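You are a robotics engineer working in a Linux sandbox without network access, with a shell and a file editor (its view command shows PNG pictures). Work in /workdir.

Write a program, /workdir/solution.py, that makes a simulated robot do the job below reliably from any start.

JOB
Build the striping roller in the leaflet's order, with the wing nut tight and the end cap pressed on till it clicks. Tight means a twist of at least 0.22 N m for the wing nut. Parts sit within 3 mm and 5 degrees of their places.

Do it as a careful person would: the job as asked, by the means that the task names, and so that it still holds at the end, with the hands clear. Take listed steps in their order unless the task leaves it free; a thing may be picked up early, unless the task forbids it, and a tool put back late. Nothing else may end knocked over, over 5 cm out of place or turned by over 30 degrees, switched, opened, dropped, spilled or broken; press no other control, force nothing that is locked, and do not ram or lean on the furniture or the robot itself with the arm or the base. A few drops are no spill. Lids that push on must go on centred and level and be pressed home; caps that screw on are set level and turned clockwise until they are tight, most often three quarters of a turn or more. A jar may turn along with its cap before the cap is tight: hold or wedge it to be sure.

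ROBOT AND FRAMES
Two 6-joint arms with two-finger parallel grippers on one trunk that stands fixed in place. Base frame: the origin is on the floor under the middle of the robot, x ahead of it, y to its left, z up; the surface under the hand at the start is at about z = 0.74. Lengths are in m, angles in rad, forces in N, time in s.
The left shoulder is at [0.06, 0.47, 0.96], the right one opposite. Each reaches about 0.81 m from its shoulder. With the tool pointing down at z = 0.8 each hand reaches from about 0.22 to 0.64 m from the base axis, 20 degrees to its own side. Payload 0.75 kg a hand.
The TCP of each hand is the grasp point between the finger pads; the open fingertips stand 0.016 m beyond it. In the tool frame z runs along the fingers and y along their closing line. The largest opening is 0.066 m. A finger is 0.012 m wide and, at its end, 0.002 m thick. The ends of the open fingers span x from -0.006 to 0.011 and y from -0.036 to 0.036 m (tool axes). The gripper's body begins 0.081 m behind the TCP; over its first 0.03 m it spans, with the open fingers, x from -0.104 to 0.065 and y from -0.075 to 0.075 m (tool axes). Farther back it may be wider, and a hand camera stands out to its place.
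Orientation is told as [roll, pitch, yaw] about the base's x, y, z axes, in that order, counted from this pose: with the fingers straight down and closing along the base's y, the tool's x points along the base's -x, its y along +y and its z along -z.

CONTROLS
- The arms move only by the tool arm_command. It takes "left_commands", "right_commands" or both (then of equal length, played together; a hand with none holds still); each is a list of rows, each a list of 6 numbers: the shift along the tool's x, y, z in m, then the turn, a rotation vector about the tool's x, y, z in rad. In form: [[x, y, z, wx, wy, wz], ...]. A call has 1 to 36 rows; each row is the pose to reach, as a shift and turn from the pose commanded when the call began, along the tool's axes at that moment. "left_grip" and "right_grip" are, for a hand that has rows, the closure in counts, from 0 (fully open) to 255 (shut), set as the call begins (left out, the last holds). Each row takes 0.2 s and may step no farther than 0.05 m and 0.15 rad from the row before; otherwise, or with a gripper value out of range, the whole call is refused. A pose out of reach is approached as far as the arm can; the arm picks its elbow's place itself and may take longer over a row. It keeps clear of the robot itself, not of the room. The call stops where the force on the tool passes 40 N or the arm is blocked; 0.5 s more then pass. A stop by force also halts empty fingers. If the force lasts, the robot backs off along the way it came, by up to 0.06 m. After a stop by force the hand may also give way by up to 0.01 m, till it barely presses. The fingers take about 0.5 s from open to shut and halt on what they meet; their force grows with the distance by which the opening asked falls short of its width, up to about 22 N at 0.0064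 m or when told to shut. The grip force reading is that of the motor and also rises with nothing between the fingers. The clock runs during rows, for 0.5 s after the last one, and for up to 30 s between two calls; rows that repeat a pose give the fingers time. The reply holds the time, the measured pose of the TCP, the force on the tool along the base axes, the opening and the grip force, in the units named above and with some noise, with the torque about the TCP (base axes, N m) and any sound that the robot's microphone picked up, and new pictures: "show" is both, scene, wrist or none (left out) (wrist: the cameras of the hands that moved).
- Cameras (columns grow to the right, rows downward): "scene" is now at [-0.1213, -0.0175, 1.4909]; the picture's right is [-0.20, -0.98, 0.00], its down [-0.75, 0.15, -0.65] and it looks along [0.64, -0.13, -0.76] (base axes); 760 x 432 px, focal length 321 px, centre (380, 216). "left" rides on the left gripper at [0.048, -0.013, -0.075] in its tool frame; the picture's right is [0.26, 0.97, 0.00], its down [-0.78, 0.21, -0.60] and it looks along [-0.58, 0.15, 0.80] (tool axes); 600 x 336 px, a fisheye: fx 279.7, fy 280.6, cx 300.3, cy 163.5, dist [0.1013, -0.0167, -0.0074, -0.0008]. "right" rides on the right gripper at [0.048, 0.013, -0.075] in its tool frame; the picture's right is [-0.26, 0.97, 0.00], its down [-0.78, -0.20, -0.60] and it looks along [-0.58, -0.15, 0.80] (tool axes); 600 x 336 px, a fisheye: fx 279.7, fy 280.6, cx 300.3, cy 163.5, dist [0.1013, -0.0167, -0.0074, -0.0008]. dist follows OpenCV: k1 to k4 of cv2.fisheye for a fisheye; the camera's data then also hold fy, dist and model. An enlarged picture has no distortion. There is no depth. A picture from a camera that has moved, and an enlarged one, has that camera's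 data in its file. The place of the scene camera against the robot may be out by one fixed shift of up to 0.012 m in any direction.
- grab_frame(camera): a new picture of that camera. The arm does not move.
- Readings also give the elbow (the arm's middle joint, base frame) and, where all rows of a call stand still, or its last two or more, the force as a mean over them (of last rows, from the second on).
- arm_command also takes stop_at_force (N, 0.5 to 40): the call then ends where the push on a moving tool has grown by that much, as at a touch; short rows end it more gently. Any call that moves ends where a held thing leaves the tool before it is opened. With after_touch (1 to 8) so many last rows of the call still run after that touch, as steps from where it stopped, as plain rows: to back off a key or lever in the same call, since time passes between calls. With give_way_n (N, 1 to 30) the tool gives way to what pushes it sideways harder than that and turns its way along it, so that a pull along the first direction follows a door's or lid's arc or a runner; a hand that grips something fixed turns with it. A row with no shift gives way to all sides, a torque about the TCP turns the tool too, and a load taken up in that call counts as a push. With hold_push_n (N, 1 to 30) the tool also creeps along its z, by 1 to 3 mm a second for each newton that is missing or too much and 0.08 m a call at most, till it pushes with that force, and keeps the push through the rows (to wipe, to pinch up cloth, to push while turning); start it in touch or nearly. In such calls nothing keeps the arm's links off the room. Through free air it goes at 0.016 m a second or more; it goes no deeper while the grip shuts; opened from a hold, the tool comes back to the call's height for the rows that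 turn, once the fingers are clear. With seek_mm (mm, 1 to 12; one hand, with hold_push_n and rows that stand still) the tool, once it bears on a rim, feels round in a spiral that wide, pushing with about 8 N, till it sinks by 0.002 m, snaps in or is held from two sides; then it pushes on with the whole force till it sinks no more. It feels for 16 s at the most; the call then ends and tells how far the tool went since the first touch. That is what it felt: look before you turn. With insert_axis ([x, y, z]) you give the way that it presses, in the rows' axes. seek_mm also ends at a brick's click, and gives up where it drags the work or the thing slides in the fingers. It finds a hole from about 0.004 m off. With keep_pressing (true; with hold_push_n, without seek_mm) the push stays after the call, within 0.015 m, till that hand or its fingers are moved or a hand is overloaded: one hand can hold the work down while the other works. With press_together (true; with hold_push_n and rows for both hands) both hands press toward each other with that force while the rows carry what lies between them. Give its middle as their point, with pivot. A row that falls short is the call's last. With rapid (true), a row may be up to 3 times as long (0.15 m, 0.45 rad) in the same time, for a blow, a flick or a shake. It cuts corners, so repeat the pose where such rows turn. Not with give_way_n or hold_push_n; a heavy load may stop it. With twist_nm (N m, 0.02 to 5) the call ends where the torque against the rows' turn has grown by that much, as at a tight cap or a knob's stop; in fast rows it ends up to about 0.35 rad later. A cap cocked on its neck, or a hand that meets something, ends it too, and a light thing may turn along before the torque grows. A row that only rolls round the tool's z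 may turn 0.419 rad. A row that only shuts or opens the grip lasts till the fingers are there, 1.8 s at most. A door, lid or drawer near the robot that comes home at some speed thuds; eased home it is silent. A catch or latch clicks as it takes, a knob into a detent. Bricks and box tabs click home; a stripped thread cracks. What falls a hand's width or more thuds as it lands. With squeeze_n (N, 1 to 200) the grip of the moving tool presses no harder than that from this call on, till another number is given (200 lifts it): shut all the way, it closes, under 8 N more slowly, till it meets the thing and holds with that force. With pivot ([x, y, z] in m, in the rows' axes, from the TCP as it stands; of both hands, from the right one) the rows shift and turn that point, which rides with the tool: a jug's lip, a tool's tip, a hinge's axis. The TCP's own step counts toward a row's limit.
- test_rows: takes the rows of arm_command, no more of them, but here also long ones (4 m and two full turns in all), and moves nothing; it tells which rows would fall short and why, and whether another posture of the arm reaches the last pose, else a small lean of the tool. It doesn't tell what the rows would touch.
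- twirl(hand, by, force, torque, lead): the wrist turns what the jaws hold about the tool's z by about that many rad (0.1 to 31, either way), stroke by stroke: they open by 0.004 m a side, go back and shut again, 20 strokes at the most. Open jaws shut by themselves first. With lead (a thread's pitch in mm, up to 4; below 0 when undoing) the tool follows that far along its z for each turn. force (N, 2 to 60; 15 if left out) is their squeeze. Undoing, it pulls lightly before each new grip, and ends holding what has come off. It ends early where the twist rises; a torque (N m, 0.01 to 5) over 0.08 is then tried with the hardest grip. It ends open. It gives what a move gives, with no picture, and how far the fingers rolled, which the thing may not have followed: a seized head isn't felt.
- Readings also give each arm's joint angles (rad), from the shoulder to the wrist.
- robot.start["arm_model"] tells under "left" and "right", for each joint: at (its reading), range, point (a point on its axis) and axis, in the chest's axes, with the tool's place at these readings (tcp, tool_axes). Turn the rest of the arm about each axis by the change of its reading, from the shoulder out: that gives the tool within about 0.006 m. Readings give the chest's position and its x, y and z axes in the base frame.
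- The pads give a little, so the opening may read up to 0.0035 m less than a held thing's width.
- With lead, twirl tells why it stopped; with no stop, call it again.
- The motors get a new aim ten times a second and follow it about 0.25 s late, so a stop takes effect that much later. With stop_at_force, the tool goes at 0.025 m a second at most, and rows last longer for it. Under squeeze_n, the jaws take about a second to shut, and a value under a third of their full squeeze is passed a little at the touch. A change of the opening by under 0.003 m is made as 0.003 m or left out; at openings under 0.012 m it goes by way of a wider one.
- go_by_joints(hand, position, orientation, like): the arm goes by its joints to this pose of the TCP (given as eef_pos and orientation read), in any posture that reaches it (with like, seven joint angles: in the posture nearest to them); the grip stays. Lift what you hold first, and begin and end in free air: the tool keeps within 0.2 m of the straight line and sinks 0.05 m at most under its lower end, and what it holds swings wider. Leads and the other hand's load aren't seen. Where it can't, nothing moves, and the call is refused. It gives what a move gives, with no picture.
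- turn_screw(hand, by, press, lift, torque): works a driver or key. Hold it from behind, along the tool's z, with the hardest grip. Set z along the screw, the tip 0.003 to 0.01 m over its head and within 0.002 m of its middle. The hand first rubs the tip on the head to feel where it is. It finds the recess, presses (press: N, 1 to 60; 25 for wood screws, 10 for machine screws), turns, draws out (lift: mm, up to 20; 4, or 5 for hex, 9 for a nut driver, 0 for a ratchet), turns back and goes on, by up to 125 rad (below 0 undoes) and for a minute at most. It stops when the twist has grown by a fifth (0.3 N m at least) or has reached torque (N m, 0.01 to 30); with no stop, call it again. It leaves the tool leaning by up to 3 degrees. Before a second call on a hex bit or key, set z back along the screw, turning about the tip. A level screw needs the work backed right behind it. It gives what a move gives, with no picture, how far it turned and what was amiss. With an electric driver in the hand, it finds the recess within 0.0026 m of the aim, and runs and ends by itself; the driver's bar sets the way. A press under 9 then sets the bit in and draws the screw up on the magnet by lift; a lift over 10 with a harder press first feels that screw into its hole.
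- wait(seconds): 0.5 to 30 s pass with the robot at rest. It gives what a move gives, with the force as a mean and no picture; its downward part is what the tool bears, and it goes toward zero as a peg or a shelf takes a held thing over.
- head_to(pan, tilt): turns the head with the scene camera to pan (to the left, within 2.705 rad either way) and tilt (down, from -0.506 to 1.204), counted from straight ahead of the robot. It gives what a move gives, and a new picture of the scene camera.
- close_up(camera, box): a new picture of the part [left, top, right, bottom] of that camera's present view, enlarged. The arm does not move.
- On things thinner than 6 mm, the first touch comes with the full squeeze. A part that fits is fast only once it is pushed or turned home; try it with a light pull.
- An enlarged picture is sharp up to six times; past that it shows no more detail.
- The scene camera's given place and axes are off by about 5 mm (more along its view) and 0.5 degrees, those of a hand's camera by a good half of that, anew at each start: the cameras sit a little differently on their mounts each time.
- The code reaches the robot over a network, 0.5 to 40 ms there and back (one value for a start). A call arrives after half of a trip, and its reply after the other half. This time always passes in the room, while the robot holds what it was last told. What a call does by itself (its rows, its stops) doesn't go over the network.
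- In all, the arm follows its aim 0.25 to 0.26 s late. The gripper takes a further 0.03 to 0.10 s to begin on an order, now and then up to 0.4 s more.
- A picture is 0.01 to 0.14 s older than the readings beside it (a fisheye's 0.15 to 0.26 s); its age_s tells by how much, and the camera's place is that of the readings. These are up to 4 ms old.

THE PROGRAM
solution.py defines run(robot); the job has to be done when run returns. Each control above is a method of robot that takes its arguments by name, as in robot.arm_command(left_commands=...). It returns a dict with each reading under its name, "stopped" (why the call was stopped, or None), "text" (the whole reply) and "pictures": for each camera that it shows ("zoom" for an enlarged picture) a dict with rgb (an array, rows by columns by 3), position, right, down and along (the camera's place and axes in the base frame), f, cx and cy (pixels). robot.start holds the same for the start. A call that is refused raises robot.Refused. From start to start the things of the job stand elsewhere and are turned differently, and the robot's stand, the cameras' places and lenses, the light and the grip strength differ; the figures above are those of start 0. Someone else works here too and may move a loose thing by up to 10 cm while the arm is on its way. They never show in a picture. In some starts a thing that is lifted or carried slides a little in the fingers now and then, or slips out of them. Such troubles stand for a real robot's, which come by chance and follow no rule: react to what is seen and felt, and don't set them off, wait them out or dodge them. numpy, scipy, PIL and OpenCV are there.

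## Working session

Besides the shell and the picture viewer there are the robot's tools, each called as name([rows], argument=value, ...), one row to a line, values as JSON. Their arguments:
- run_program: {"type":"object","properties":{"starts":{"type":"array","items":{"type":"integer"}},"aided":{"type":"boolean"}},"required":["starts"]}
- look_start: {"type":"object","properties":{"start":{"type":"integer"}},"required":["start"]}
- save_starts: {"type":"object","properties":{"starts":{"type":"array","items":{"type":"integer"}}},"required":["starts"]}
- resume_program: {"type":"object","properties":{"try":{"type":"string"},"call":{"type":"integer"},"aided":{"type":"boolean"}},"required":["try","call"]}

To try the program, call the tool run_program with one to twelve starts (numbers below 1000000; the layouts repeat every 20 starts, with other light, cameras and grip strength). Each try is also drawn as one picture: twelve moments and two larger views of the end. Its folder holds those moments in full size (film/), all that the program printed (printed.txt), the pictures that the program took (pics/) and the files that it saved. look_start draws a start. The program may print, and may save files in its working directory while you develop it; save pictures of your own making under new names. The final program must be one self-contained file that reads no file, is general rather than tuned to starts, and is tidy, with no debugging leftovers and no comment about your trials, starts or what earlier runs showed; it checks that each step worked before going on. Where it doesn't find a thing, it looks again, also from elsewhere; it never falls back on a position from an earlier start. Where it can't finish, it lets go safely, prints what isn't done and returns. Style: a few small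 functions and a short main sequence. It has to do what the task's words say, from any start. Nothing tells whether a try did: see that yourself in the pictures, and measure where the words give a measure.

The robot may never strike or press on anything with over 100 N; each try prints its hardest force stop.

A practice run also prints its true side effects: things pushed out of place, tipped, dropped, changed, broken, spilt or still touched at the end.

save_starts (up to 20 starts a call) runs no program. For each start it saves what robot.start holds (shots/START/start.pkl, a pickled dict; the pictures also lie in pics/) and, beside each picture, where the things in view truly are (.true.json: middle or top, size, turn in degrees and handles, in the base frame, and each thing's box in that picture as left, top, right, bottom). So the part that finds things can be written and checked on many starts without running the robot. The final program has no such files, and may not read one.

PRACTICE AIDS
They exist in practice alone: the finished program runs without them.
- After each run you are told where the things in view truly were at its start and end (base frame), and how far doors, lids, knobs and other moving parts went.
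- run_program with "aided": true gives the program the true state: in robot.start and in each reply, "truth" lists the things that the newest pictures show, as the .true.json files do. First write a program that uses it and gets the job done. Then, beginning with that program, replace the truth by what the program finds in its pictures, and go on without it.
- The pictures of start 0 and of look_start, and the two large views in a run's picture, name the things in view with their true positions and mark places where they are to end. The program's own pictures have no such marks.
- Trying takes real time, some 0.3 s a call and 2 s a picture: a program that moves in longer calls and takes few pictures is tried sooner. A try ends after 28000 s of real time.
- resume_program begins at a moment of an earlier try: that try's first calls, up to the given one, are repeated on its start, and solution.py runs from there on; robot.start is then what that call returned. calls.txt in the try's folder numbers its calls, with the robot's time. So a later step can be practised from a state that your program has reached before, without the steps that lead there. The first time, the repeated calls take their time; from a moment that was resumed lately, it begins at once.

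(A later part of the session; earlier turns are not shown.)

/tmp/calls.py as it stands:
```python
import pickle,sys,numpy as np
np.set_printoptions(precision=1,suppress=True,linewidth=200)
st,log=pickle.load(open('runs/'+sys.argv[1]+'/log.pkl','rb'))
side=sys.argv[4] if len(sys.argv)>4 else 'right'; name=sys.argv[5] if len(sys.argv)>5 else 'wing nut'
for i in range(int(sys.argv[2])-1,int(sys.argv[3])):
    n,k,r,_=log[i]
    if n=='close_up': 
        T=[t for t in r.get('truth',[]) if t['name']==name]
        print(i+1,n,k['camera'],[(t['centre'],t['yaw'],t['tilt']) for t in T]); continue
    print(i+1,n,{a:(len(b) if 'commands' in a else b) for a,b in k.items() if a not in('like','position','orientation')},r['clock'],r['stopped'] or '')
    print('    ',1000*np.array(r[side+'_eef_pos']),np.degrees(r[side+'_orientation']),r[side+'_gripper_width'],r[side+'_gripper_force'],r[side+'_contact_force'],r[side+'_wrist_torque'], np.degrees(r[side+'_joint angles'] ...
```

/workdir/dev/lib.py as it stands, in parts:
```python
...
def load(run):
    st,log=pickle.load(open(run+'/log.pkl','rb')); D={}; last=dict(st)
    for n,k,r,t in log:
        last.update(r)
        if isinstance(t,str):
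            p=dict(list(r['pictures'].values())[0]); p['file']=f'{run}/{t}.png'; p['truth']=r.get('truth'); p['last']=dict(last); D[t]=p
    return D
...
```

```bash
cd /workdir; python3 /tmp/calls.py 042_start44 1484 1502 right "end cap" | cut -c1-200; python3 - <<'E'
import pickle,numpy as np
np.set_printoptions(precision=1,suppress=True,linewidth=200)
st,log=pickle.load(open('/workdir/runs/042_start44/log.pkl','rb'))
for n in range(1486,1501):
    k=log[n-1][1]
    if 'right_commands' in k: print(n,1000*np.array(k['right_commands'][-1]), [l for l in log[n-1][2]['text'].split('\n') if not l.startswith(('left_','right_','chest','head','clock'))])
E
for s in 34 33 41 42 45 46 47 48 49; do echo == $s;  awk '/POINT end cap/{p=1} p' runs/042_start$s/log.txt | grep "push\|press\|grip_again\|depth_on\|click" | cut -c1-130 | sed 's/ f[0-9]* \[\]//' | awk '{printf "%s\n",$0}' | tail -8; done
```

```text
1484 close_up right [([0.605, -0.04, 0.937], -149.0, 3)]
1485 close_up left [([0.605, -0.04, 0.937], -149.0, 3)]
1486 arm_command {'right_commands': 6} 1901.2 
     [603.7 -30.1 946.2] [ -8.  -38.3  51.7] 0.0144 28.3 [1.6, 0.3, 2.2] [-0.05, 0.16, 0.01] [39.  52.2  0.  36.9  0.  51.9 -9.9]
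1487 arm_command {'right_commands': 7} 1903.1 
     [602.9 -29.9 935.3] [ -8.3 -38.7  51.7] 0.0144 28.6 [13.0, 10.5, 0.0] [-0.07, 0.15, 0.06] [39.1 51.6  0.  40.3 -0.4 48.7 -9.6]
1488 close_up right [([0.605, -0.039, 0.929], -150.0, 3)]
1489 close_up left [([0.605, -0.039, 0.929], -150.0, 3)]
1490 arm_command {'right_commands': 4} 1904.6 
     [601.5 -30.4 935.5] [ -8.  -38.3  51.6] 0.0144 28.2 [8.8, 6.1, 1.1] [-0.09, 0.18, -0.01] [39.1 51.6  0.  40.  -0.2 49.4 -9.7]
1491 arm_command {'right_commands': 4} 1905.9 
     [601.4 -30.2 934.4] [ -7.9 -38.4  51.6] 0.0144 27.8 [4.6, 4.8, 2.4] [0.02, -0.04, -0.02] [39.1 51.5  0.  40.5 -0.1 48.9 -9.7]
1492 arm_command {'right_commands': 4} 1907.3 
     [601.1 -30.3 934.4] [ -7.9 -38.3  51.6] 0.0144 27.9 [4.4, 3.9, 2.7] [-0.05, -0.04, -0.03] [39.1 51.5  0.  40.6 -0.1 49.  -9.8]
1493 arm_command {'right_commands': 4} 1908.6 
     [601.2 -30.4 934.2] [ -8.  -38.5  51.8] 0.0144 27.8 [2.5, 0.4, 5.6] [0.13, -0.17, 0.0] [39.1 51.4  0.  40.9 -0.1 48.6 -9.9]
1494 arm_command {'right_commands': 4} 1909.9 
     [600.4 -30.9 934.7] [ -7.9 -38.   51.8] 0.0144 27.5 [-5.7, -3.6, 1.7] [0.18, -0.21, -0.02] [ 39.1  51.5   0.   40.4  -0.1  49.5 -10. ]
1495 arm_command {'right_commands': 4} 1911.2 
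     [600.8 -30.9 934.2] [ -7.9 -38.2  51.7] 0.0144 28.4 [-0.8, 0.2, 5.7] [0.25, -0.06, 0.0] [39.1 51.4  0.  40.7 -0.1 49.1 -9.8]
1496 arm_command {'right_commands': 4} 1912.5 
     [600.8 -30.9 934.2] [ -8.  -38.   51.9] 0.0144 28.5 [3.2, 4.7, 10.5] [-0.08, 0.06, -0.03] [ 39.1  51.5   0.   40.3  -0.1  49.5 -10.1]
1497 arm_command {'right_commands': 4} 1913.8 
     [600.8 -31.  934.2] [ -8.1 -38.1  52. ] 0.0144 28.2 [-1.8, -2.7, 9.0] [0.17, -0.2, -0.03] [ 39.1  51.4   0.   40.7   0.   49.2 -10.2]
1498 arm_command {'right_commands': 4} 1915.2 
     [600.8 -31.  934.2] [ -8.  -38.   51.9] 0.0144 27.7 [1.1, 0.6, 13.0] [0.04, -0.02, 0.01] [ 39.1  51.5   0.   40.3   0.   49.5 -10.2]
1499 arm_command {'right_commands': 4} 1916.5 
     [601.8 -30.6 952.2] [ -8.1 -40.   51.9] 0.0144 27.8 [-8.9, -7.6, -1.4] [0.12, -0.09, 0.01] [ 39.   49.7   0.   41.2   0.4  48.4 -10.2]
1500 arm_command {'right_grip': 0, 'right_commands': 4} 1918.0 
     [602.1 -30.9 952.7] [ -8.2 -39.9  51.9] 0.066 0.0 [-3.1, -3.3, 0.3] [-0.15, 0.08, -0.01] [ 39.   49.9   0.   40.7   0.1  48.8 -10. ]
1501 arm_command {'right_commands': 6} 1919.7 
     [ 571.3  -55.7 1013.4] [ -8.2 -38.6  51.8] 0.066 0.1 [12.2, 9.6, 2.1] [0.14, -0.11, 0.0] [39.1 38.   0.  50.5 -0.3 52.3 -9.8]
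1502 arm_command {'left_commands': 3} 1920.8 
     [ 571.1  -55.8 1013.6] [ -8.2 -38.5  51.8] 0.066 0.1 [9.4, 7.2, 0.5] [0.11, -0.12, 0.05] [39.1 37.9  0.  50.5 -0.3 52.4 -9.8]
1486 [-0.3 -0.   0.6  0.1 -0.9 -0. ] ["right joints allow a turn about the tool's z of: [3.142, -2.793]"]
1487 [ -5.3  -0.9  -6.3   5.  -28.3  -0. ] ["right joints allow a turn about the tool's z of: [3.142, -2.793]"]
1490 [ 7.8  0.3  6.1 -2.  20.3  0.5] ["right joints allow a turn about the tool's z of: [3.142, -2.793]"]
1491 [ 3.8  0.1  3.1 -1.  10.   0.2] ["right joints allow a turn about the tool's z of: [3.142, -2.793]"]
1492 [ 3.9  0.1  3.1 -1.  10.1  0.2] ["right joints allow a turn about the tool's z of: [3.142, -2.793]"]
1493 [ 3.8  0.1  3.1 -1.  10.1  0.2] ["right joints allow a turn about the tool's z of: [3.142, -2.793]"]
1494 [ 3.8  0.1  3.1 -1.  10.1  0.2] ["right joints allow a turn about the tool's z of: [3.142, -2.793]"]
1495 [ 3.7  0.1  3.1 -1.   9.8  0.2] ["right joints allow a turn about the tool's z of: [3.142, -2.793]"]
1496 [ 3.8  0.1  3.1 -1.1 10.2  0.2] ["right joints allow a turn about the tool's z of: [3.142, -2.793]"]
1497 [ 3.8  0.1  3.1 -1.  10.   0.2] ["right joints allow a turn about the tool's z of: [3.142, -2.793]"]
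1498 [ 3.8  0.1  3.1 -1.  10.1  0.2] ["right joints allow a turn about the tool's z of: [3.142, -2.793]"]
1499 [ -36.4   -1.2  -32.9   10.2 -100.6   -2.2] ["right joints allow a turn about the tool's z of: [3.142, -2.793]"]
1500 [0. 0. 0. 0. 0. 0.] ["right joints allow a turn about the tool's z of: [3.142, -2.793]"]
== 34
  #1196 t1669 push [  0.  -0. -15.] [ 0.6027 -0.0404  0.9358] [4.2, 2.3, 14.6]
  #1197 t1670 push [  0.  -0. -17.] [ 0.6022 -0.0406  0.9352] [0.4, 1.0, 15.2]
  #1198 t1672 push [  0.  -0. -20.] [ 0.6026 -0.0404  0.935 ] [6.7, 5.0, 19.3]
  #1199 t1673 push [  0.  -0. -22.] [ 0.6022 -0.0404  0.9349] [9.0, 6.5, 21.6]
  #1200 t1674 push [  0.  -0. -25.] [ 0.6019 -0.0403  0.9326] [11.7, 8.8, 20.8]
  #1201 t1676 push [-0.  0.  0.] [ 0.6011 -0.0415  0.9338] [-9.4, -6.8, 0.0]
  #1201 t1676 press 2.0 25 True ([0.604, -0.04, 0.927], 0, -165.0)
  #1209 t1684 depth_on_axle f552 [0.49, 0.43] 7.6 16.6 ([0.605, -0.039, 0.926], 0, -165.0)
== 33
  #1302 t1786 push [ -0.   1. -15.] [ 0.601  -0.0429  0.9415] [10.9, 9.3, 7.3]
  #1303 t1788 push [ -0.   1. -17.] [ 0.6005 -0.0425  0.9419] [10.0, 8.0, 8.9]
  #1304 t1789 push [ -0.   1. -20.] [ 0.6007 -0.0427  0.9415] [11.2, 8.9, 9.5]
  #1305 t1790 push [ -1.   1. -22.] [ 0.6003 -0.0425  0.9414] [7.9, 6.9, 10.3]
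  #1306 t1792 push [ -1.   1. -25.] [ 0.6004 -0.0424  0.9411] [12.8, 10.3, 12.6]
  #1307 t1793 push [ 0. -0.  0.] [ 0.6002 -0.0431  0.9521] [-12.1, -9.1, -3.2]
  #1307 t1793 press 1.9 25 True ([0.603, -0.039, 0.938], 4, -153.0)
  #1315 t1801 depth_on_axle f506 [0.47, 0.48] 7.4 16.6 ([0.604, -0.039, 0.935], 3, -153.0)
== 41
  #1328 t1790 push [ -1.   1. -10.] [ 0.6057 -0.0482  0.9338] [-1.3, -0.7, 10.4]
  #1329 t1792 push [ -1.   1. -12.] [ 0.6055 -0.0483  0.9337] [5.3, 4.2, 13.6]
  #1330 t1793 push [ -1.   1. -15.] [ 0.6055 -0.0481  0.9329] [-3.1, -2.0, 13.5]
  #1331 t1794 push [ -1.   2. -17.] [ 0.6056 -0.048   0.9328] [2.2, 1.6, 15.9]
  #1332 t1796 push [ -1.   2. -20.] [ 0.6046 -0.0473  0.9327] [2.6, 2.6, 15.5]
  #1333 t1797 push [ 0. -0.  0.] [ 0.6041 -0.0476  0.9328] [-8.4, -6.2, 0.2]
  #1333 t1797 press 2.6 25 True ([0.603, -0.038, 0.927], 5, -158.0)
  #1337 t1802 depth_on_axle 12.4 16.6 ([0.604, -0.038, 0.926], 0, -158.0)
== 42
  #1449 t1890 push [ 0. -0. -7.] [ 0.6052 -0.0368  0.9327] [3.4, 1.8, 11.2]
  #1450 t1891 push [  0.  -1. -10.] [ 0.6053 -0.0365  0.9327] [0.4, 0.7, 13.4]
  #1451 t1893 push [  0.  -1. -12.] [ 0.6052 -0.0367  0.9327] [0.5, 0.2, 15.1]
  #1452 t1894 push [  0.  -1. -15.] [ 0.6048 -0.0367  0.9325] [0.9, -1.1, 16.9]
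  #1453 t1895 push [  0.  -1. -17.] [ 0.6049 -0.0368  0.9316] [6.7, 5.9, 19.7]
  #1454 t1896 push [-0.  0.  0.] [ 0.6048 -0.0368  0.9315] [-9.6, -9.6, 2.7]
  #1454 t1896 press 3.2 25 True ([0.605, -0.039, 0.926], 1, -150.0)
  #1458 t1901 depth_on_axle 12.1 16.6 ([0.605, -0.039, 0.926], 0, -150.0)
== 45
  #1430 t1975 push [-0. -0. -5.] [ 0.6019 -0.0409  0.9382] [-5.0, -5.0, 6.4]
  #1431 t1976 push [-0. -0. -7.] [ 0.6026 -0.0406  0.9379] [-1.4, -2.2, 9.5]
  #1432 t1978 push [ -0.  -0. -10.] [ 0.6023 -0.0408  0.9378] [-2.1, -2.1, 11.4]
  #1433 t1979 push [ -0.  -0. -12.] [ 0.6029 -0.0413  0.9369] [1.8, 0.9, 13.3]
  #1434 t1980 push [0. 0. 0.] [ 0.603  -0.0422  0.9371] [-7.2, -6.4, 0.4]
  #1434 t1980 press 3.4 25 True ([0.605, -0.038, 0.926], 1, -153.0)
  #1438 t1985 depth_on_axle 13.0 16.6 ([0.605, -0.038, 0.926], 0, -153.0)
== 46
  #1374 t1865 push [-0.  0. -5.] [ 0.6047 -0.047   0.9345] [-1.9, 0.4, 5.9]
  #1375 t1867 push [-0.  0. -7.] [ 0.6048 -0.0465  0.9343] [-0.2, -0.9, 8.5]
  #1376 t1868 push [ -0.   0. -10.] [ 0.6044 -0.0462  0.9343] [-2.0, -1.6, 8.9]
  #1377 t1870 push [ -1.   1. -12.] [ 0.6049 -0.046   0.9341] [5.2, 2.9, 12.1]
  #1378 t1871 push [ -1.   1. -15.] [ 0.6042 -0.0451  0.933 ] [6.0, 4.8, 14.1]
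  #1379 t1872 push [ 0. -0.  0.] [ 0.6033 -0.0449  0.9332] [-10.3, -7.1, 0.2]
  #1379 t1872 press 0.8 25 True ([0.604, -0.038, 0.926], 2, -143.0)
  #1383 t1877 depth_on_axle 11.9 16.6 ([0.604, -0.039, 0.926], 0, -143.0)
== 47
  #1229 t1751 push [-0. -0. -7.] [ 0.6035 -0.0368  0.9429] [-3.9, -2.9, 8.8]
  #1230 t1752 push [ -0.  -0. -10.] [ 0.6035 -0.0372  0.9429] [-4.0, -3.6, 10.2]
  #1231 t1753 push [ -0.  -0. -12.] [ 0.6034 -0.0373  0.9428] [3.0, 2.2, 14.2]
  #1232 t1755 push [ -0.  -0. -15.] [ 0.6035 -0.0372  0.9427] [5.6, 3.9, 16.9]
  #1233 t1756 push [ -0.  -0. -17.] [ 0.6033 -0.0375  0.9421] [-0.7, -0.1, 14.1]
  #1234 t1758 push [0. 0. 0.] [ 0.6032 -0.0375  0.9421] [-6.8, -4.7, 0.8]
  #1234 t1758 press 4.1 25 True ([0.605, -0.039, 0.926], 0, -153.0)
  #1238 t1763 depth_on_axle 11.7 16.6 ([0.604, -0.038, 0.926], 0, -153.0)
== 48
  #1281 t1767 push [ -0.   0. -10.] [ 0.6096 -0.0545  0.9368] [5.1, 3.6, 13.0]
  #1282 t1768 push [ -0.   0. -12.] [ 0.6095 -0.0546  0.9367] [5.9, 5.2, 15.4]
  #1283 t1770 push [ -1.   0. -15.] [ 0.6092 -0.0548  0.9368] [-0.1, -0.4, 16.4]
  #1284 t1771 push [ -1.   1. -17.] [ 0.609  -0.0546  0.9368] [2.3, 1.3, 18.0]
  #1285 t1772 push [ -1.   1. -20.] [ 0.6093 -0.0545  0.9357] [4.4, 4.0, 19.8]
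  #1286 t1774 push [ 0. -0.  0.] [ 0.6095 -0.0546  0.9357] [-6.7, -6.0, 1.9]
  #1286 t1774 press 3.6 25 True ([0.605, -0.039, 0.926], 0, -155.0)
  #1290 t1778 depth_on_axle 11.6 16.6 ([0.605, -0.039, 0.926], 0, -154.0)
== 49
  #1183 t1660 push [-0.  0. -5.] [ 0.6067 -0.0459  0.9428] [-0.2, -0.7, 7.3]
  #1184 t1662 push [-0.  0. -7.] [ 0.6069 -0.0458  0.9417] [-1.4, -0.9, 11.3]
  #1185 t1663 push [ 0. -0.  0.] [ 0.6065 -0.0461  0.9419] [-8.8, -4.7, 1.4]
  #1185 t1663 press 4.4 25 True ([0.606, -0.04, 0.926], 1, -153.0)
  #1189 t1669 depth_on_axle 12.1 16.6 ([0.606, -0.04, 0.926], 0, -153.0)
```

```bash
cd /workdir; python3 /tmp/calls.py 042_start43 1023 1047 right "wing nut" | cut -c1-200 | head -32; cat > /tmp/st4.py <<'E'
import pickle,glob,re,numpy as np,sys
np.set_printoptions(precision=1,suppress=True,linewidth=200)
for f in sorted(glob.glob('/workdir/runs/04[12]_start*/log.txt')):
    st,log=pickle.load(open(f.replace('.txt','.pkl'),'rb'))
    for l in open(f):
        m=re.match(r'\s+#(\d+) t\d+ start_nut',l)
        if m:
            n=int(m[1]); z=[1000*log[i-1][2]['right_eef_pos'][2] for i in range(n-6,n+2) if log[i-1][0]!='close_up']
            T=[t for t in log[n-5][2].get('truth',[]) if t['name']=='wing nut']
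            print(f.split('/')[-2],n,np.array(z)-z[0],[len(log[i-1][1].get('right_commands',[])) for i in range(n-6,n+2) if log[i-1][0]!='close_up'],T[0]['centre'] if T else '', np.degrees(log[n-4][2]['right_orientation']))
E
python3 /tmp/st4.py
```

```text
1023 arm_command {'right_commands': 1} 1256.9 
     [602.6 -38.9 942.5] [ -4.8 -37.5  46.3] 0.0163 33.1 [8.5, 5.8, -1.8] [0.0, 0.05, 0.02] [38.5 51.1  0.  39.2  0.  52.  -6.2]
1024 arm_command {'right_commands': 1} 1257.6 
     [601.8 -37.8 942.7] [ -4.7 -37.5  46.3] 0.0163 33.0 [8.4, 6.3, -2.1] [0.01, 0.03, 0.0] [38.6 51.1  0.  39.2 -0.1 52.  -6. ]
1025 arm_command {'right_commands': 5} 1259.1 
     [601.4 -37.9 927.9] [ -4.9 -37.2  46.6] 0.0163 33.1 [-6.8, -6.1, 1.1] [0.08, -0.02, -0.02] [38.6 51.4  0.  41.2 -0.1 49.9 -6.3]
1026 close_up right [([0.603, -0.039, 0.925], 51.0, 2)]
1027 close_up left [([0.603, -0.039, 0.925], 51.0, 2)]
1028 arm_command {'right_commands': 3} 1260.5 
     [601.9 -38.9 928.2] [ -4.9 -37.1  46.4] 0.0163 33.2 [11.3, 9.8, -1.1] [-0.08, 0.16, 0.03] [38.6 51.4  0.  41.2 -0.2 50.1 -6.2]
1029 arm_command {'right_commands': 11} 1263.2 
     [605.4 -40.7 927.3] [ -3.7 -34.9  68.6] 0.0163 33.4 [1.0, 1.1, 1.3] [-0.13, 0.05, 0.0] [ 33.7  64.8   0.   14.2  16.9  70.2 -35.2]
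1030 arm_command {'right_grip': 0, 'right_commands': 4} 1264.8 
     [603.8 -41.5 915.4] [ -2.8 -33.8  68.4] 0.066 0.0 [4.2, 1.6, -0.8] [-0.16, 0.14, 0.05] [ 33.7  65.7   0.   14.3  17.   70.5 -35.4]
1031 arm_command {'right_commands': 8} 1266.9 
     [599.4 -38.5 932.9] [ -5.1 -37.   46.7] 0.066 0.1 [-4.1, -2.9, -2.4] [0.09, -0.02, -0.01] [38.7 50.6  0.  41.7 -0.4 50.3 -6.2]
1032 arm_command {'right_commands': 6} 1268.6 
     [569.6 -63.3 992.5] [ -4.9 -37.7  46.7] 0.066 0.1 [10.6, 8.6, 0.5] [0.09, -0.22, -0.03] [38.6 37.3  0.  55.   0.  49.8 -6.5]
1033 arm_command {'left_commands': 3} 1269.7 
     [569.5 -63.5 992.7] [ -4.9 -37.7  46.7] 0.066 0.0 [9.9, 7.7, -0.3] [0.08, -0.19, -0.03] [38.6 37.3  0.  55.   0.1 49.8 -6.5]
1034 close_up left [([0.684, -0.06, 0.76], -155.0, 0)]
1035 arm_command {'left_commands': 7} 1271.8 
     [569.2 -63.8 992.9] [ -4.9 -37.6  46.6] 0.066 0.1 [6.7, 5.3, -1.8] [0.12, -0.15, 0.01] [38.6 37.2  0.  55.1  0.1 49.9 -6.5]
1036 close_up left [([0.684, -0.06, 0.76], -155.0, 0)]
1037 arm_command {'left_commands': 4} 1273.3 
     [569.  -64.1 993.2] [ -4.9 -37.6  46.6] 0.066 0.0 [8.6, 6.4, -0.7] [0.08, -0.15, 0.0] [38.6 37.2  0.  55.1  0.1 49.9 -6.5]
1038 close_up left [([0.684, -0.06, 0.76], -155.0, 0)]
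1039 arm_command {'left_commands': 6} 1275.3 
     [568.9 -64.3 993.6] [ -4.9 -37.6  46.6] 0.066 0.0 [7.6, 6.5, -0.6] [0.03, -0.1, -0.02] [38.5 37.1  0.  55.1  0.1 49.9 -6.5]
1040 close_up left [([0.684, -0.06, 0.76], -155.0, 0)]
1041 arm_command {'left_commands': 5} 1277.6 
     [568.7 -64.5 994.2] [ -4.9 -37.6  46.6] 0.066 0.2 [6.6, 5.6, -0.5] [0.03, -0.09, -0.03] [38.5 37.1  0.  55.2  0.1 50.  -6.5]
041_start30 982 [ 0.  -3.3 -6.6 -5.6 -3.5 57. ] [7, 3, 12, 4, 8, 6] [0.604, -0.039, 0.926] [ -3.5 -47.   43.3]
041_start31 872 [ 0.  -3.3 -3.6 -3.6 -3.9 55. ] [6, 3, 12, 4, 8, 6] [0.605, -0.039, 0.927] [ -0.5 -43.7  38.8]
041_start32 952 [ 0.  -2.  -2.2 -2.3 -3.5 56.5] [5, 3, 12, 4, 8, 6] [0.604, -0.04, 0.927] [ -2.  -43.4  41.4]
041_start35 901 [ 0.  -5.  -6.1 -5.9 -5.  55.1] [6, 3, 11, 4, 8, 6] [0.604, -0.039, 0.927] [ -1.1 -44.   40.2]
041_start36 961 [ 0.  -7.3 -8.  -7.6 -8.2 51.3] [5, 3, 12, 4, 8, 7] [0.605, -0.039, 0.93] [  4.1 -40.6  30.9]
041_start37 814 [ 0.  -7.6 -5.6 -6.5 -8.3 50.3] [5, 3, 12, 4, 7, 7] [0.603, -0.039, 0.928] [  4.9 -41.9  30.7]
041_start38 1015 [ 0.  -5.3 -6.8 -6.8 -4.8 53.9] [4, 3, 12, 4, 8, 7] [0.604, -0.04, 0.925] [  2.  -43.9  34.5]
041_start39 1147 [  0.   -9.3 -10.7  -9.5 -10.   51.7] [5, 3, 11, 4, 8, 6] [0.606, -0.039, 0.931] [ -3.2 -41.8  43.9]
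041_start40 980 [ 0.  -0.7 -1.  -1.8 -3.4 55.9] [4, 3, 11, 4, 8, 7] [0.604, -0.037, 0.928] [  9.  -43.7  24.6]
041_start44 1034 [ 0.  -0.6 -2.4 -0.4 -0.5 59.1] [6, 3, 11, 4, 8, 6] [0.605, -0.04, 0.922] [-10.7 -42.   54.9]
042_start33 1041 [  0.   -9.8 -12.7 -12.6 -10.   49.7] [5, 4, 11, 4, 8, 7] [0.603, -0.039, 0.931] [  5.  -45.5  31.2]
042_start34 950 [ 0.  -4.9 -6.3 -6.9 -6.  52.5] [5, 2, 11, 4, 8, 6] [0.604, -0.039, 0.927] [ -0.6 -47.3  39.3]
042_start41 1076 [  0.   -9.6  -8.7 -12.2 -11.4  48. ] [5, 3, 12, 4, 8, 7] [0.605, -0.039, 0.931] [ 10.3 -43.9  22.8]
042_start42 1175 [ 0.  -2.4 -5.3 -5.  -2.2 58.7] [7, 3, 11, 4, 8, 6] [0.604, -0.038, 0.926] [ -3.9 -41.3  44.5]
042_start43 1031 [  0.    0.3  -0.6 -12.5   5.   64.6] [5, 3, 11, 4, 8, 6] [0.603, -0.039, 0.925] [ -4.9 -37.1  46.4]
042_start44 1176 [ 0.   0.4 -1.8 -0.7 -0.1 59.7] [6, 3, 12, 4, 8, 6] [0.604, -0.04, 0.924] [-10.3 -41.8  54.4]
042_start45 1179 [ 0.  -1.1 -0.6 -0.8  0.3 60.6] [5, 3, 11, 4, 7, 6] [0.603, -0.038, 0.925] [  1.5 -45.2  36. ]
042_start46 1140 [ 0.  -1.5 -4.  -3.9  1.2 59.3] [6, 3, 11, 4, 8, 7] [0.602, -0.038, 0.926] [  6.5 -44.2  28.6]
042_start47 998 [ 0.  -1.7 -3.  -3.3 -1.7 60.1] [5, 3, 11, 4, 7, 6] [0.604, -0.038, 0.928] [ -0.3 -47.5  39.2]
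042_start48 995 [ 0.   0.   4.3 -0.9 -1.6 57.3] [5, 3, 11, 4, 8, 7] [0.603, -0.039, 0.926] [  4.9 -44.2  30. ]
042_start49 946 [ 0.  -0.2 -1.2 -0.9 -0.3 58.7] [4, 3, 11, 4, 8, 7] [0.605, -0.039, 0.926] [  3.4 -45.5  33.3]
042_start50 1202 [ 0.  -7.1 -9.5 -9.2 -7.6 52.4] [5, 4, 12, 4, 8, 6] [0.604, -0.039, 0.929] [ -4.5 -46.9  44.9]
```

```bash
cd /workdir; wc -l src/*.py; cat src/a_shapes.py src/b_view.py
```

```text
  165 src/a_shapes.py
  184 src/b_view.py
  113 src/c_scene.py
  205 src/d_arm.py
  188 src/e_hand.py
  154 src/f_fetch.py
  190 src/g_mount.py
  124 src/h_nut.py
   20 src/i_run.py
 1343 total
"""Builds the striping roller: rings and spacers onto the axle, then the wing nut and the end cap.

The arms' readings are off by many millimetres, so the scene camera only tells roughly where things
lie. Every fine move goes by the hand cameras, which fit the outlines of parts, axle and fingers.
The right hand mounts all parts. The left hand passes on what lies too far away and watches the axle
from the side. Lengths are in metres and angles in degrees, unless a comment says otherwise.
"""
import re
from collections import namedtuple
from contextlib import suppress
from copy import copy
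from itertools import product

import cv2
import numpy as np
from scipy.ndimage import gaussian_filter1d
from scipy.spatial import ConvexHull
from scipy.spatial.transform import Rotation

LEAFLET = ["end disc", "narrow ring", "short spacer", "narrow ring", "long spacer", "wide ring",
           "long spacer", "narrow ring", "short spacer", "narrow ring", "end disc", "wing nut", "end cap"]

BOARD_Z = 0.752  # top of the parts board
AXLE_HEIGHT = 0.175  # the axle's tip over the board
AXLE_LENGTH = 0.163  # from its collar to its tip
HANDLE_HEIGHT = 0.075  # the handle's middle over the board
HANDLE_TO_AXLE = 0.125
PITCH = 0.00125
TILT = 45  # the hands lean this far from upright, or they would not reach the axle
STEEP = 5  # their lean to turn the wing nut on the board, or to take what lies close to the trunk
REACH = {TILT: 0.73, STEEP: 0.575}  # from the shoulder
CARRY_Z = BOARD_Z + AXLE_HEIGHT + 0.045
UP = np.array([0.0, 0.0, 1.0])


class Hitch(Exception):
    """A step went wrong and may be tried again."""


class Stop(Hitch):
    """A move ended early."""


def unit(v):
    return v / np.linalg.norm(v, axis=-1, keepdims=True)


def turn(vector):
    return Rotation.from_rotvec(vector).as_matrix()


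def rotvec(matrix):
    return Rotation.from_matrix(matrix).as_rotvec()


def wrap(angle):
    """The angle of a line, between -90 and 90 degrees."""
    return (angle + 90) % 180 - 90


def heading(v):
    return np.degrees(np.arctan2(v[1], v[0]))


def distance_to(points, a, b):
    """From the points to the line that runs from a to b."""
    share = np.clip((points - a) @ (b - a) / ((b - a) @ (b - a) + 1e-12), 0, 1)
    return np.linalg.norm(points - a - share[..., None] * (b - a), axis=-1)


# ---------------------------------------------------------------------------------------- shapes
# A shape gives points and tangents of the edges that an eye sees. Shapes are drawn up in mm.

def segments(lines, count):
    lines = np.array(lines, float) / 1000
    share = (np.arange(count)[:, None] + 0.5) / count
    points = np.vstack([a + (b - a) * share for a, b in lines])
    return points, np.repeat(unit(lines[:, 1] - lines[:, 0]), count, axis=0)


class Wire:
    """Edges that do not depend on the point of view."""

    def __init__(self, points, tangents):
        self.points, self.tangents = points, tangents

    def edges(self, eye):
        return self.points, self.tangents


class Turned:
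    """A round part: its side from z to z, and its front arcs and whole circles as (radius, z)."""

    def __init__(self, radius, side, arcs=(), circles=()):
        self.radius, self.side, self.arcs, self.circles = radius, side, arcs, circles

    def edges(self, eye):
        facing = np.arctan2(eye[1], eye[0])
        half = np.arccos(min(0.99, self.radius / 1000 / np.hypot(*eye[:2])))
        sides = [[(self.radius * np.cos(a), self.radius * np.sin(a), z) for z in self.side]
                 for a in (facing - half, facing + half)]
        pieces = [segments(sides, int(8 + 0.6 * np.ptp(self.side)))]
        for span, curves in ((half, self.arcs), (np.pi, self.circles)):
            for r, z in curves:
                count = int(8 + 2.2 * span * r ** 0.75)
                a = facing + span * ((2 * np.arange(count) + 1) / count - 1)
                pieces.append((np.c_[r * np.cos(a), r * np.sin(a), np.full(count, z)] / 1000,
                               np.c_[-np.sin(a), np.cos(a), 0 * a]))
        return [np.vstack(column) for column in zip(*pieces)]


class WingNut(Turned):
    """A hub with two wings along x; hub, wings and axle hide each other."""
    WING = [(8.8, 9.6), (8.8, 2.2), (13.9, 3.3), (21, 11.2), (20, 17.3), (13.2, 17.3), (7.8, 10.3)]
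    BOUNDS = ConvexHull(WING).equations

    def edges(self, eye):
        faces = [[(end * r, y, z) for r, z in pair]
                 for end in (-1, 1) for y in (-1.8, 1.8) for pair in zip(self.WING, self.WING[1:])]
        corners = [[(end * r, y, z) for y in (-1.8, 1.8)] for end in (-1, 1) for r, z in self.WING[3:6]]
        points, tangents = map(np.vstack, zip(super().edges(eye), segments(faces, 4), segments(corners, 2)))
        rays = 1000 * points + unit(eye - points) * np.arange(0.8, 40)[:, None, None]
        x, y, z = np.abs(rays[..., 0]), np.abs(rays[..., 1]), rays[..., 2]
        hub = (np.hypot(x, y) < 8.6) & (z > 0.3) & (z < 10)
        axle = (np.hypot(x, y) < 4) & (z < 20)
        wings = (y < 1.75) & (np.dstack([x, z, np.ones_like(x)]) @ self.BOUNDS.T < -0.05).all(axis=2)
        seen = ~(hub | axle | wings).any(axis=0)
        return points[seen], tangents[seen]


def ring(radius, height, chamfer, hub=()):
    return Turned(radius, (chamfer, height - chamfer),
                  arcs=[(radius, height - chamfer), (radius, chamfer), (radius - chamfer, 0)],
                  circles=[(radius - chamfer, height), (4.4, height - 0.6), *((r, height) for r in hub)])


def rod(length, with_tip=True):
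    """The top of the axle, with its origin at the tip."""
    tip = ([(4, -1.7), (4, -26)][:1 + (length > 0.026)], [(3, 0)]) if with_tip else ()
    return Turned(4, (-1000 * min(length, 0.06), -1.7), *tip)


# The ends of the open fingers in tool axes, from the middle between their lower corners.
FINGERS = Wire(*segments([[(x, side * (33 + y), z) for x, y, z in line] for side in (-1, 1) for line in (
    [(0, 1.5, 0), (1, 8.5, -11)], [(0, 0, 0), (-9.7, 0, -0.2)], [(-9.7, 0, -0.2), (-15, 1.3, -13.8)])], 12))

# Colours are logarithms of red, green and blue against those of the board.
WHITE, HOLE, GREEN = (0.03, 0.13, 0.38), (-0.6, -0.5, -0.3), (-1.07, -0.61, -0.53)
Part = namedtuple("Part", "radius height colour shape")
PARTS = {
    "end disc": Part(0.017, 0.008, WHITE, ring(17, 8, 0.7)),
    "narrow ring": Part(0.023, 0.011, (0.02, -0.02, -0.35), ring(23, 11, 1.5, hub=[11.4])),
    "wide ring": Part(0.023, 0.026, (-0.65, -0.27, 0.19), ring(23, 26, 1.5, hub=[11.4])),
    "short spacer": Part(0.012, 0.009, (-1.03, -0.94, -0.74), ring(12, 9, 0.7)),
    "long spacer": Part(0.012, 0.016, (-0.14, -0.61, -0.48), ring(12, 16, 0.7)),
    "wing nut": Part(0.009, 0.0104, (-0.44, -0.39, -0.21),
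                     WingNut(9, (0.8, 9.6), [(9, 9.6), (9, 0.8)], [(8.3, 10.4), (5, 10.4)])),
    "end cap": Part(0.008, 0.0136, (0.01, -0.24, -0.47), Turned(8, (0.5, 13.6), [(8, 13.6), (8, 8.7), (8, 0.4)])),
}


def span_of(name):
    return 0.021 if name == "wing nut" else PARTS[name].radius


# -------------------------------------------------------------------------------------- pictures

Fit = namedtuple("Fit", "score at axes")  # score: about the share of the edges that were found
FREE, STIFF = 0.002, 0.04  # how firmly a fit keeps to the turn that it began with


def score_of(fit):
    return fit.score


class View:
    """An enlarged picture, in which shapes are fitted to edges."""

    def __init__(self, picture):
        self.eye = np.array(picture["position"])
        self.axes = np.array([picture["right"], picture["down"], picture["along"]])
        self.focal, self.centre = picture["f"], np.array([picture["cx"], picture["cy"]])
        self.sharp = np.log(picture["rgb"].astype(np.float32) + 30)
        self.smooth = cv2.GaussianBlur(self.sharp, (0, 0), 1.2)

    def pixel(self, points):
        d = (points - self.eye) @ self.axes.T
        return self.centre + self.focal * d[..., :2] / d[..., 2:]

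    def shows(self, pixels):
        return ((pixels > 3) & (pixels < np.array(self.sharp.shape[1::-1]) - 4)).all(axis=-1)

    @staticmethod
    def sample(image, pixels):
        return cv2.remap(image, pixels.astype(np.float32), None, cv2.INTER_LINEAR, borderMode=cv2.BORDER_REPLICATE)

    def without(self, backdrop):
        """This view with everything blurred that an earlier one from the same place has shown too."""
        grid = np.dstack(np.meshgrid(*map(np.arange, self.sharp.shape[1::-1])))
        far = self.eye + np.dstack([(grid - self.centre) / self.focal, np.ones(grid.shape[:2])]) @ self.axes
        before = backdrop.sample(backdrop.smooth, backdrop.pixel(far))
        before += np.median((self.smooth - before)[::8, ::8], axis=(0, 1))
        alike = np.clip(self.smooth, cv2.erode(before, np.ones((7, 7))), cv2.dilate(before, np.ones((7, 7))))
        new = np.clip(np.linalg.norm(self.smooth - alike, axis=2, keepdims=True) / 0.08 - 0.6, 0, 1)
        view = copy(self)
        view.smooth = new * self.smooth + (1 - new) * cv2.blur(before, (61, 61))
        return view

    def follow(self, backdrop, axle):
        """Moves the axle sideways to where its top looks as it did in an earlier view from the same place."""
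        side = unit(np.cross(axle.axes[:, 2], axle.at - self.eye))
        across, down = np.arange(-70, 71) / 10000, np.linspace(0.005, 0.015, 40)
        strip = axle.at + across[:, None] * side - down[:, None, None] * axle.axes[:, 2]
        now, before = (view.sample(view.smooth, view.pixel(strip)).mean(axis=0) for view in (self, backdrop))
        misfits = [np.var(now[i:i + 81] - before[30:111], axis=0).sum() for i in range(61)]
        alike = min(misfits) < 0.2 * np.var(before[30:111], axis=0).sum()
        return axle._replace(at=axle.at + alike * across[40 + np.argmin(misfits)] * side)

    def outline(self, shape, at, axes):
        """The shape's edge points as offsets from its origin and as pixels, and their normals."""
        points, tangents = shape.edges((self.eye - at) @ axes)
        offsets = points @ axes.T
        pixels = self.pixel(at + offsets)
        along = unit(self.pixel(at + offsets + 1e-4 * tangents @ axes.T) - pixels)
        return offsets, pixels, np.c_[-along[:, 1], along[:, 0]]

    def uncovered(self, shape, at, axes, inside):
        """The shape without the edges behind a body; inside tells it for points in the shape's axes."""
        eye = (self.eye - at) @ axes
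        points, tangents = shape.edges(eye)
        seen = ~inside(points + unit(eye - points) * np.arange(0, 0.06, 0.001)[:, None, None]).any(axis=0)
        return Wire(points[seen], tangents[seen])

    def lattice(self, at, across, deep, layers=5):
        """Places around at: a millimetre apart across the line of sight, in a few layers along it."""
        sight = at - self.eye
        side = unit(np.cross(sight, UP))
        steps = np.arange(-across, across + 1e-9, 0.001)
        a, b, d = (g.reshape(-1, 1) for g in np.meshgrid(steps, steps, np.linspace(-deep, deep, layers)))
        return self.eye + (sight + a * side + b * np.cross(unit(sight), side)) * (1 + d / np.linalg.norm(sight))

    def edge_maps(self, scale):
        """How near each pixel is to an edge, for each of twelve directions."""
        small = cv2.resize(self.smooth, None, fx=scale, fy=scale, interpolation=cv2.INTER_AREA)
        gx, gy = cv2.Sobel(small, -1, 1, 0) / 8, cv2.Sobel(small, -1, 0, 1) / 8
        power = np.array([((gx * np.cos(a) + gy * np.sin(a)) ** 2).sum(axis=2) for a in np.arange(12) * np.pi / 12])
        top = power.max(axis=0)
        edges = ((power > 0.88 * top) * top / (top + 0.035 ** 2)).astype(np.float32)
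        maps = np.array([cv2.GaussianBlur(cv2.dilate(e, np.ones((3, 3))), (0, 0), 1.2) for e in edges])
        maps[:, [0, -1]] = maps[:, :, [0, -1]] = 0
        return maps

    def search(self, shape, places, turns, keep=6):
        """The best few of all these places and turns."""
        middle = places.mean(axis=0)
        scale = min(1, 2500 * np.linalg.norm(middle - self.eye) / self.focal)
        maps = self.edge_maps(scale)
        seen = ((places - self.eye) @ self.axes.T).astype(np.float32)[:, None]
        centre = ((self.centre + 0.5) * scale).astype(np.float32)
        scores = []
        for axes in turns:
            offsets, _, normals = (column[::2] for column in self.outline(shape, middle, axes))
            direction = np.round(np.arctan2(normals[:, 1], normals[:, 0]) * 12 / np.pi).astype(int) % 12
            offsets = (offsets @ self.axes.T).astype(np.float32)
            zoom = np.float32(self.focal * scale) / (seen[..., 2] + offsets[:, 2])
            u, v = (np.clip((seen[..., i] + offsets[:, i]) * zoom + centre[i], 0, maps.shape[2 - i] - 1)
                    for i in (0, 1))
            scores.append(maps[direction, v.astype(np.int32), u.astype(np.int32)].mean(axis=1))
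        best, which, fits = np.max(scores, axis=0), np.argmax(scores, axis=0), []
        for _ in range(keep):
            i = best.argmax()
            fits.append(Fit(best[i], places[i], turns[which[i]]))
            best[np.linalg.norm(places - places[i], axis=1) < 0.0032] = -1
        return fits

    def nearest_edges(self, pixels, normals, reach):
        """How far along each normal the likeliest edge lies, and its weight."""
        steps = np.arange(-int(2.5 * reach) - 2, int(2.5 * reach) + 3)
        profile = self.sample(self.smooth, pixels[:, None] + normals[:, None] * steps[:, None])
        slope = np.linalg.norm(profile[:, 2:] - profile[:, :-2], axis=2) / 2
        before, here, after = slope[:, :-2], slope[:, 1:-1], slope[:, 2:]
        peak = (here > before) & (here >= after)
        offset = steps[2:-2] + peak * 0.5 * (before - after) / np.minimum(before + after - 2 * here, -1e-9)
        weight = peak * here ** 2 / (here ** 2 + 0.02 ** 2) * np.exp(-0.5 * (offset / reach) ** 2)
        return offset[np.arange(len(offset)), weight.argmax(axis=1)], weight.max(axis=1)

    def refine(self, shape, first, stiffness):
        """Pulls the shape onto the edges near it."""
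        _, at, axes = first
        for reach in np.geomspace(0.001, 0.00012, 12):
            offsets, pixels, normals = self.outline(shape, at, axes)
            scale = self.focal / np.linalg.norm(at - self.eye)
            error, weight = self.nearest_edges(pixels, normals, max(reach * scale, 1))
            inside = self.shows(pixels)
            weight = weight * inside
            moves = [*np.eye(3), *(np.cross(axis, offsets) for axis in np.eye(3))]
            slopes = np.array([((self.pixel(at + offsets + 1e-5 * m) - pixels) * normals).sum(axis=1) * 1e5
                               for m in moves])
            prior = (np.r_[[0.01] * 3, np.ones(3) * stiffness] * scale) ** 2
            back = prior * np.r_[first.at - at, rotvec(first.axes @ axes.T)]
            step = np.linalg.solve(slopes * weight @ slopes.T + np.diag(prior), slopes @ (weight * error) + back)
            at, axes = at + step[:3], turn(step[3:]) @ axes
        return Fit(weight.sum() / max(inside.sum(), 0.6 * len(weight)), at, axes)

    def best(self, shape, places, turns, stiffness=FREE):
        return max((self.refine(shape, fit, stiffness) for fit in self.search(shape, places, turns)), key=score_of)

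    def locate(self, shape, at, axes, across, deep=None, leans=(0,), spins=(0,), stiffness=FREE):
        """The best fit within across and deep of this pose, leaning (in rad) and spun as listed."""
        ahead = unit((at - self.eye) * [1, 1, 0])
        turns = [turn(a * ahead + b * np.cross(ahead, UP)) @ axes @ turn(np.radians(spin) * UP)
                 for a in leans for b in leans for spin in spins]
        return self.best(shape, self.lattice(at, across, deep or across), turns, stiffness)

    def coloured_as(self, part, fit):
        """Whether the fit's top is as warm or as cold in colour as the part, which tells parts of one width apart."""
        a, r = np.linspace(0, 2 * np.pi, 30), 0.75 * part.radius
        top = fit.at + np.c_[r * np.cos(a), r * np.sin(a), np.full(30, part.height)] @ fit.axes.T
        red, _, blue = np.median(self.sample(self.smooth, self.pixel(top)[None])[0], axis=0)
        return red - blue > 0.22 if part.colour[0] > part.colour[2] else red - blue < 0.4

    def onto_thread(self, fit):
        """Moves a rod's tip to the distance and height at which the thread's ripple shows."""
        eye = (self.eye - fit.at) @ fit.axes
        around = np.arctan2(eye[1], eye[0]) + np.linspace(-0.7, 0.7, 7)[:, None]
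        z = np.arange(-0.07, 0.04, 0.0002)
        front = np.stack(np.broadcast_arrays(0.004 * np.cos(around), 0.004 * np.sin(around), z), axis=-1)
        shade = self.sample(self.sharp, self.pixel(fit.at + front @ fit.axes.T)).mean(axis=(0, 2))
        scales = np.arange(0.8, 1.25, 0.005)
        waves = (shade - gaussian_filter1d(shade, 4)) * np.exp(2j * np.pi * z * scales[:, None] / PITCH)
        best = np.abs(waves.sum(axis=1)).argmax()
        ripple = np.abs(gaussian_filter1d(waves[best], 6))
        length = int(122 / scales[best])
        window = np.r_[-np.ones(40), np.ones(length), -np.ones(40)]
        match = np.correlate(ripple / (ripple + 0.3 * ripple.max() + 1e-9) - 0.3, window, "valid") / len(window)
        tip = fit.at + (z[match.argmax() + 40 + length] + 0.0017) * fit.axes[:, 2]
        return Fit(match.max(), self.eye + (tip - self.eye) * scales[best], fit.axes)

    def locate_axle(self, at, axes, within, leans, bare):
        """The axle's tip, and whether its thread was seen."""
        shape, ahead = rod(bare), unit((at - self.eye) * [1, 1, 0])
        fits = self.search(shape, self.lattice(at, within, within, 9), [turn(a * ahead) @ axes for a in leans])
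        thread = max(map(self.onto_thread, fits), key=score_of)
        if thread.score < 0.26:
            return max((self.refine(shape, fit, STIFF) for fit in fits), key=score_of), False
        turns = [turn(a * ahead) @ thread.axes for a in (-0.02, 0, 0.02)]
        return self.best(shape, self.lattice(thread.at, 0.002, 0.001), turns, STIFF), True
```

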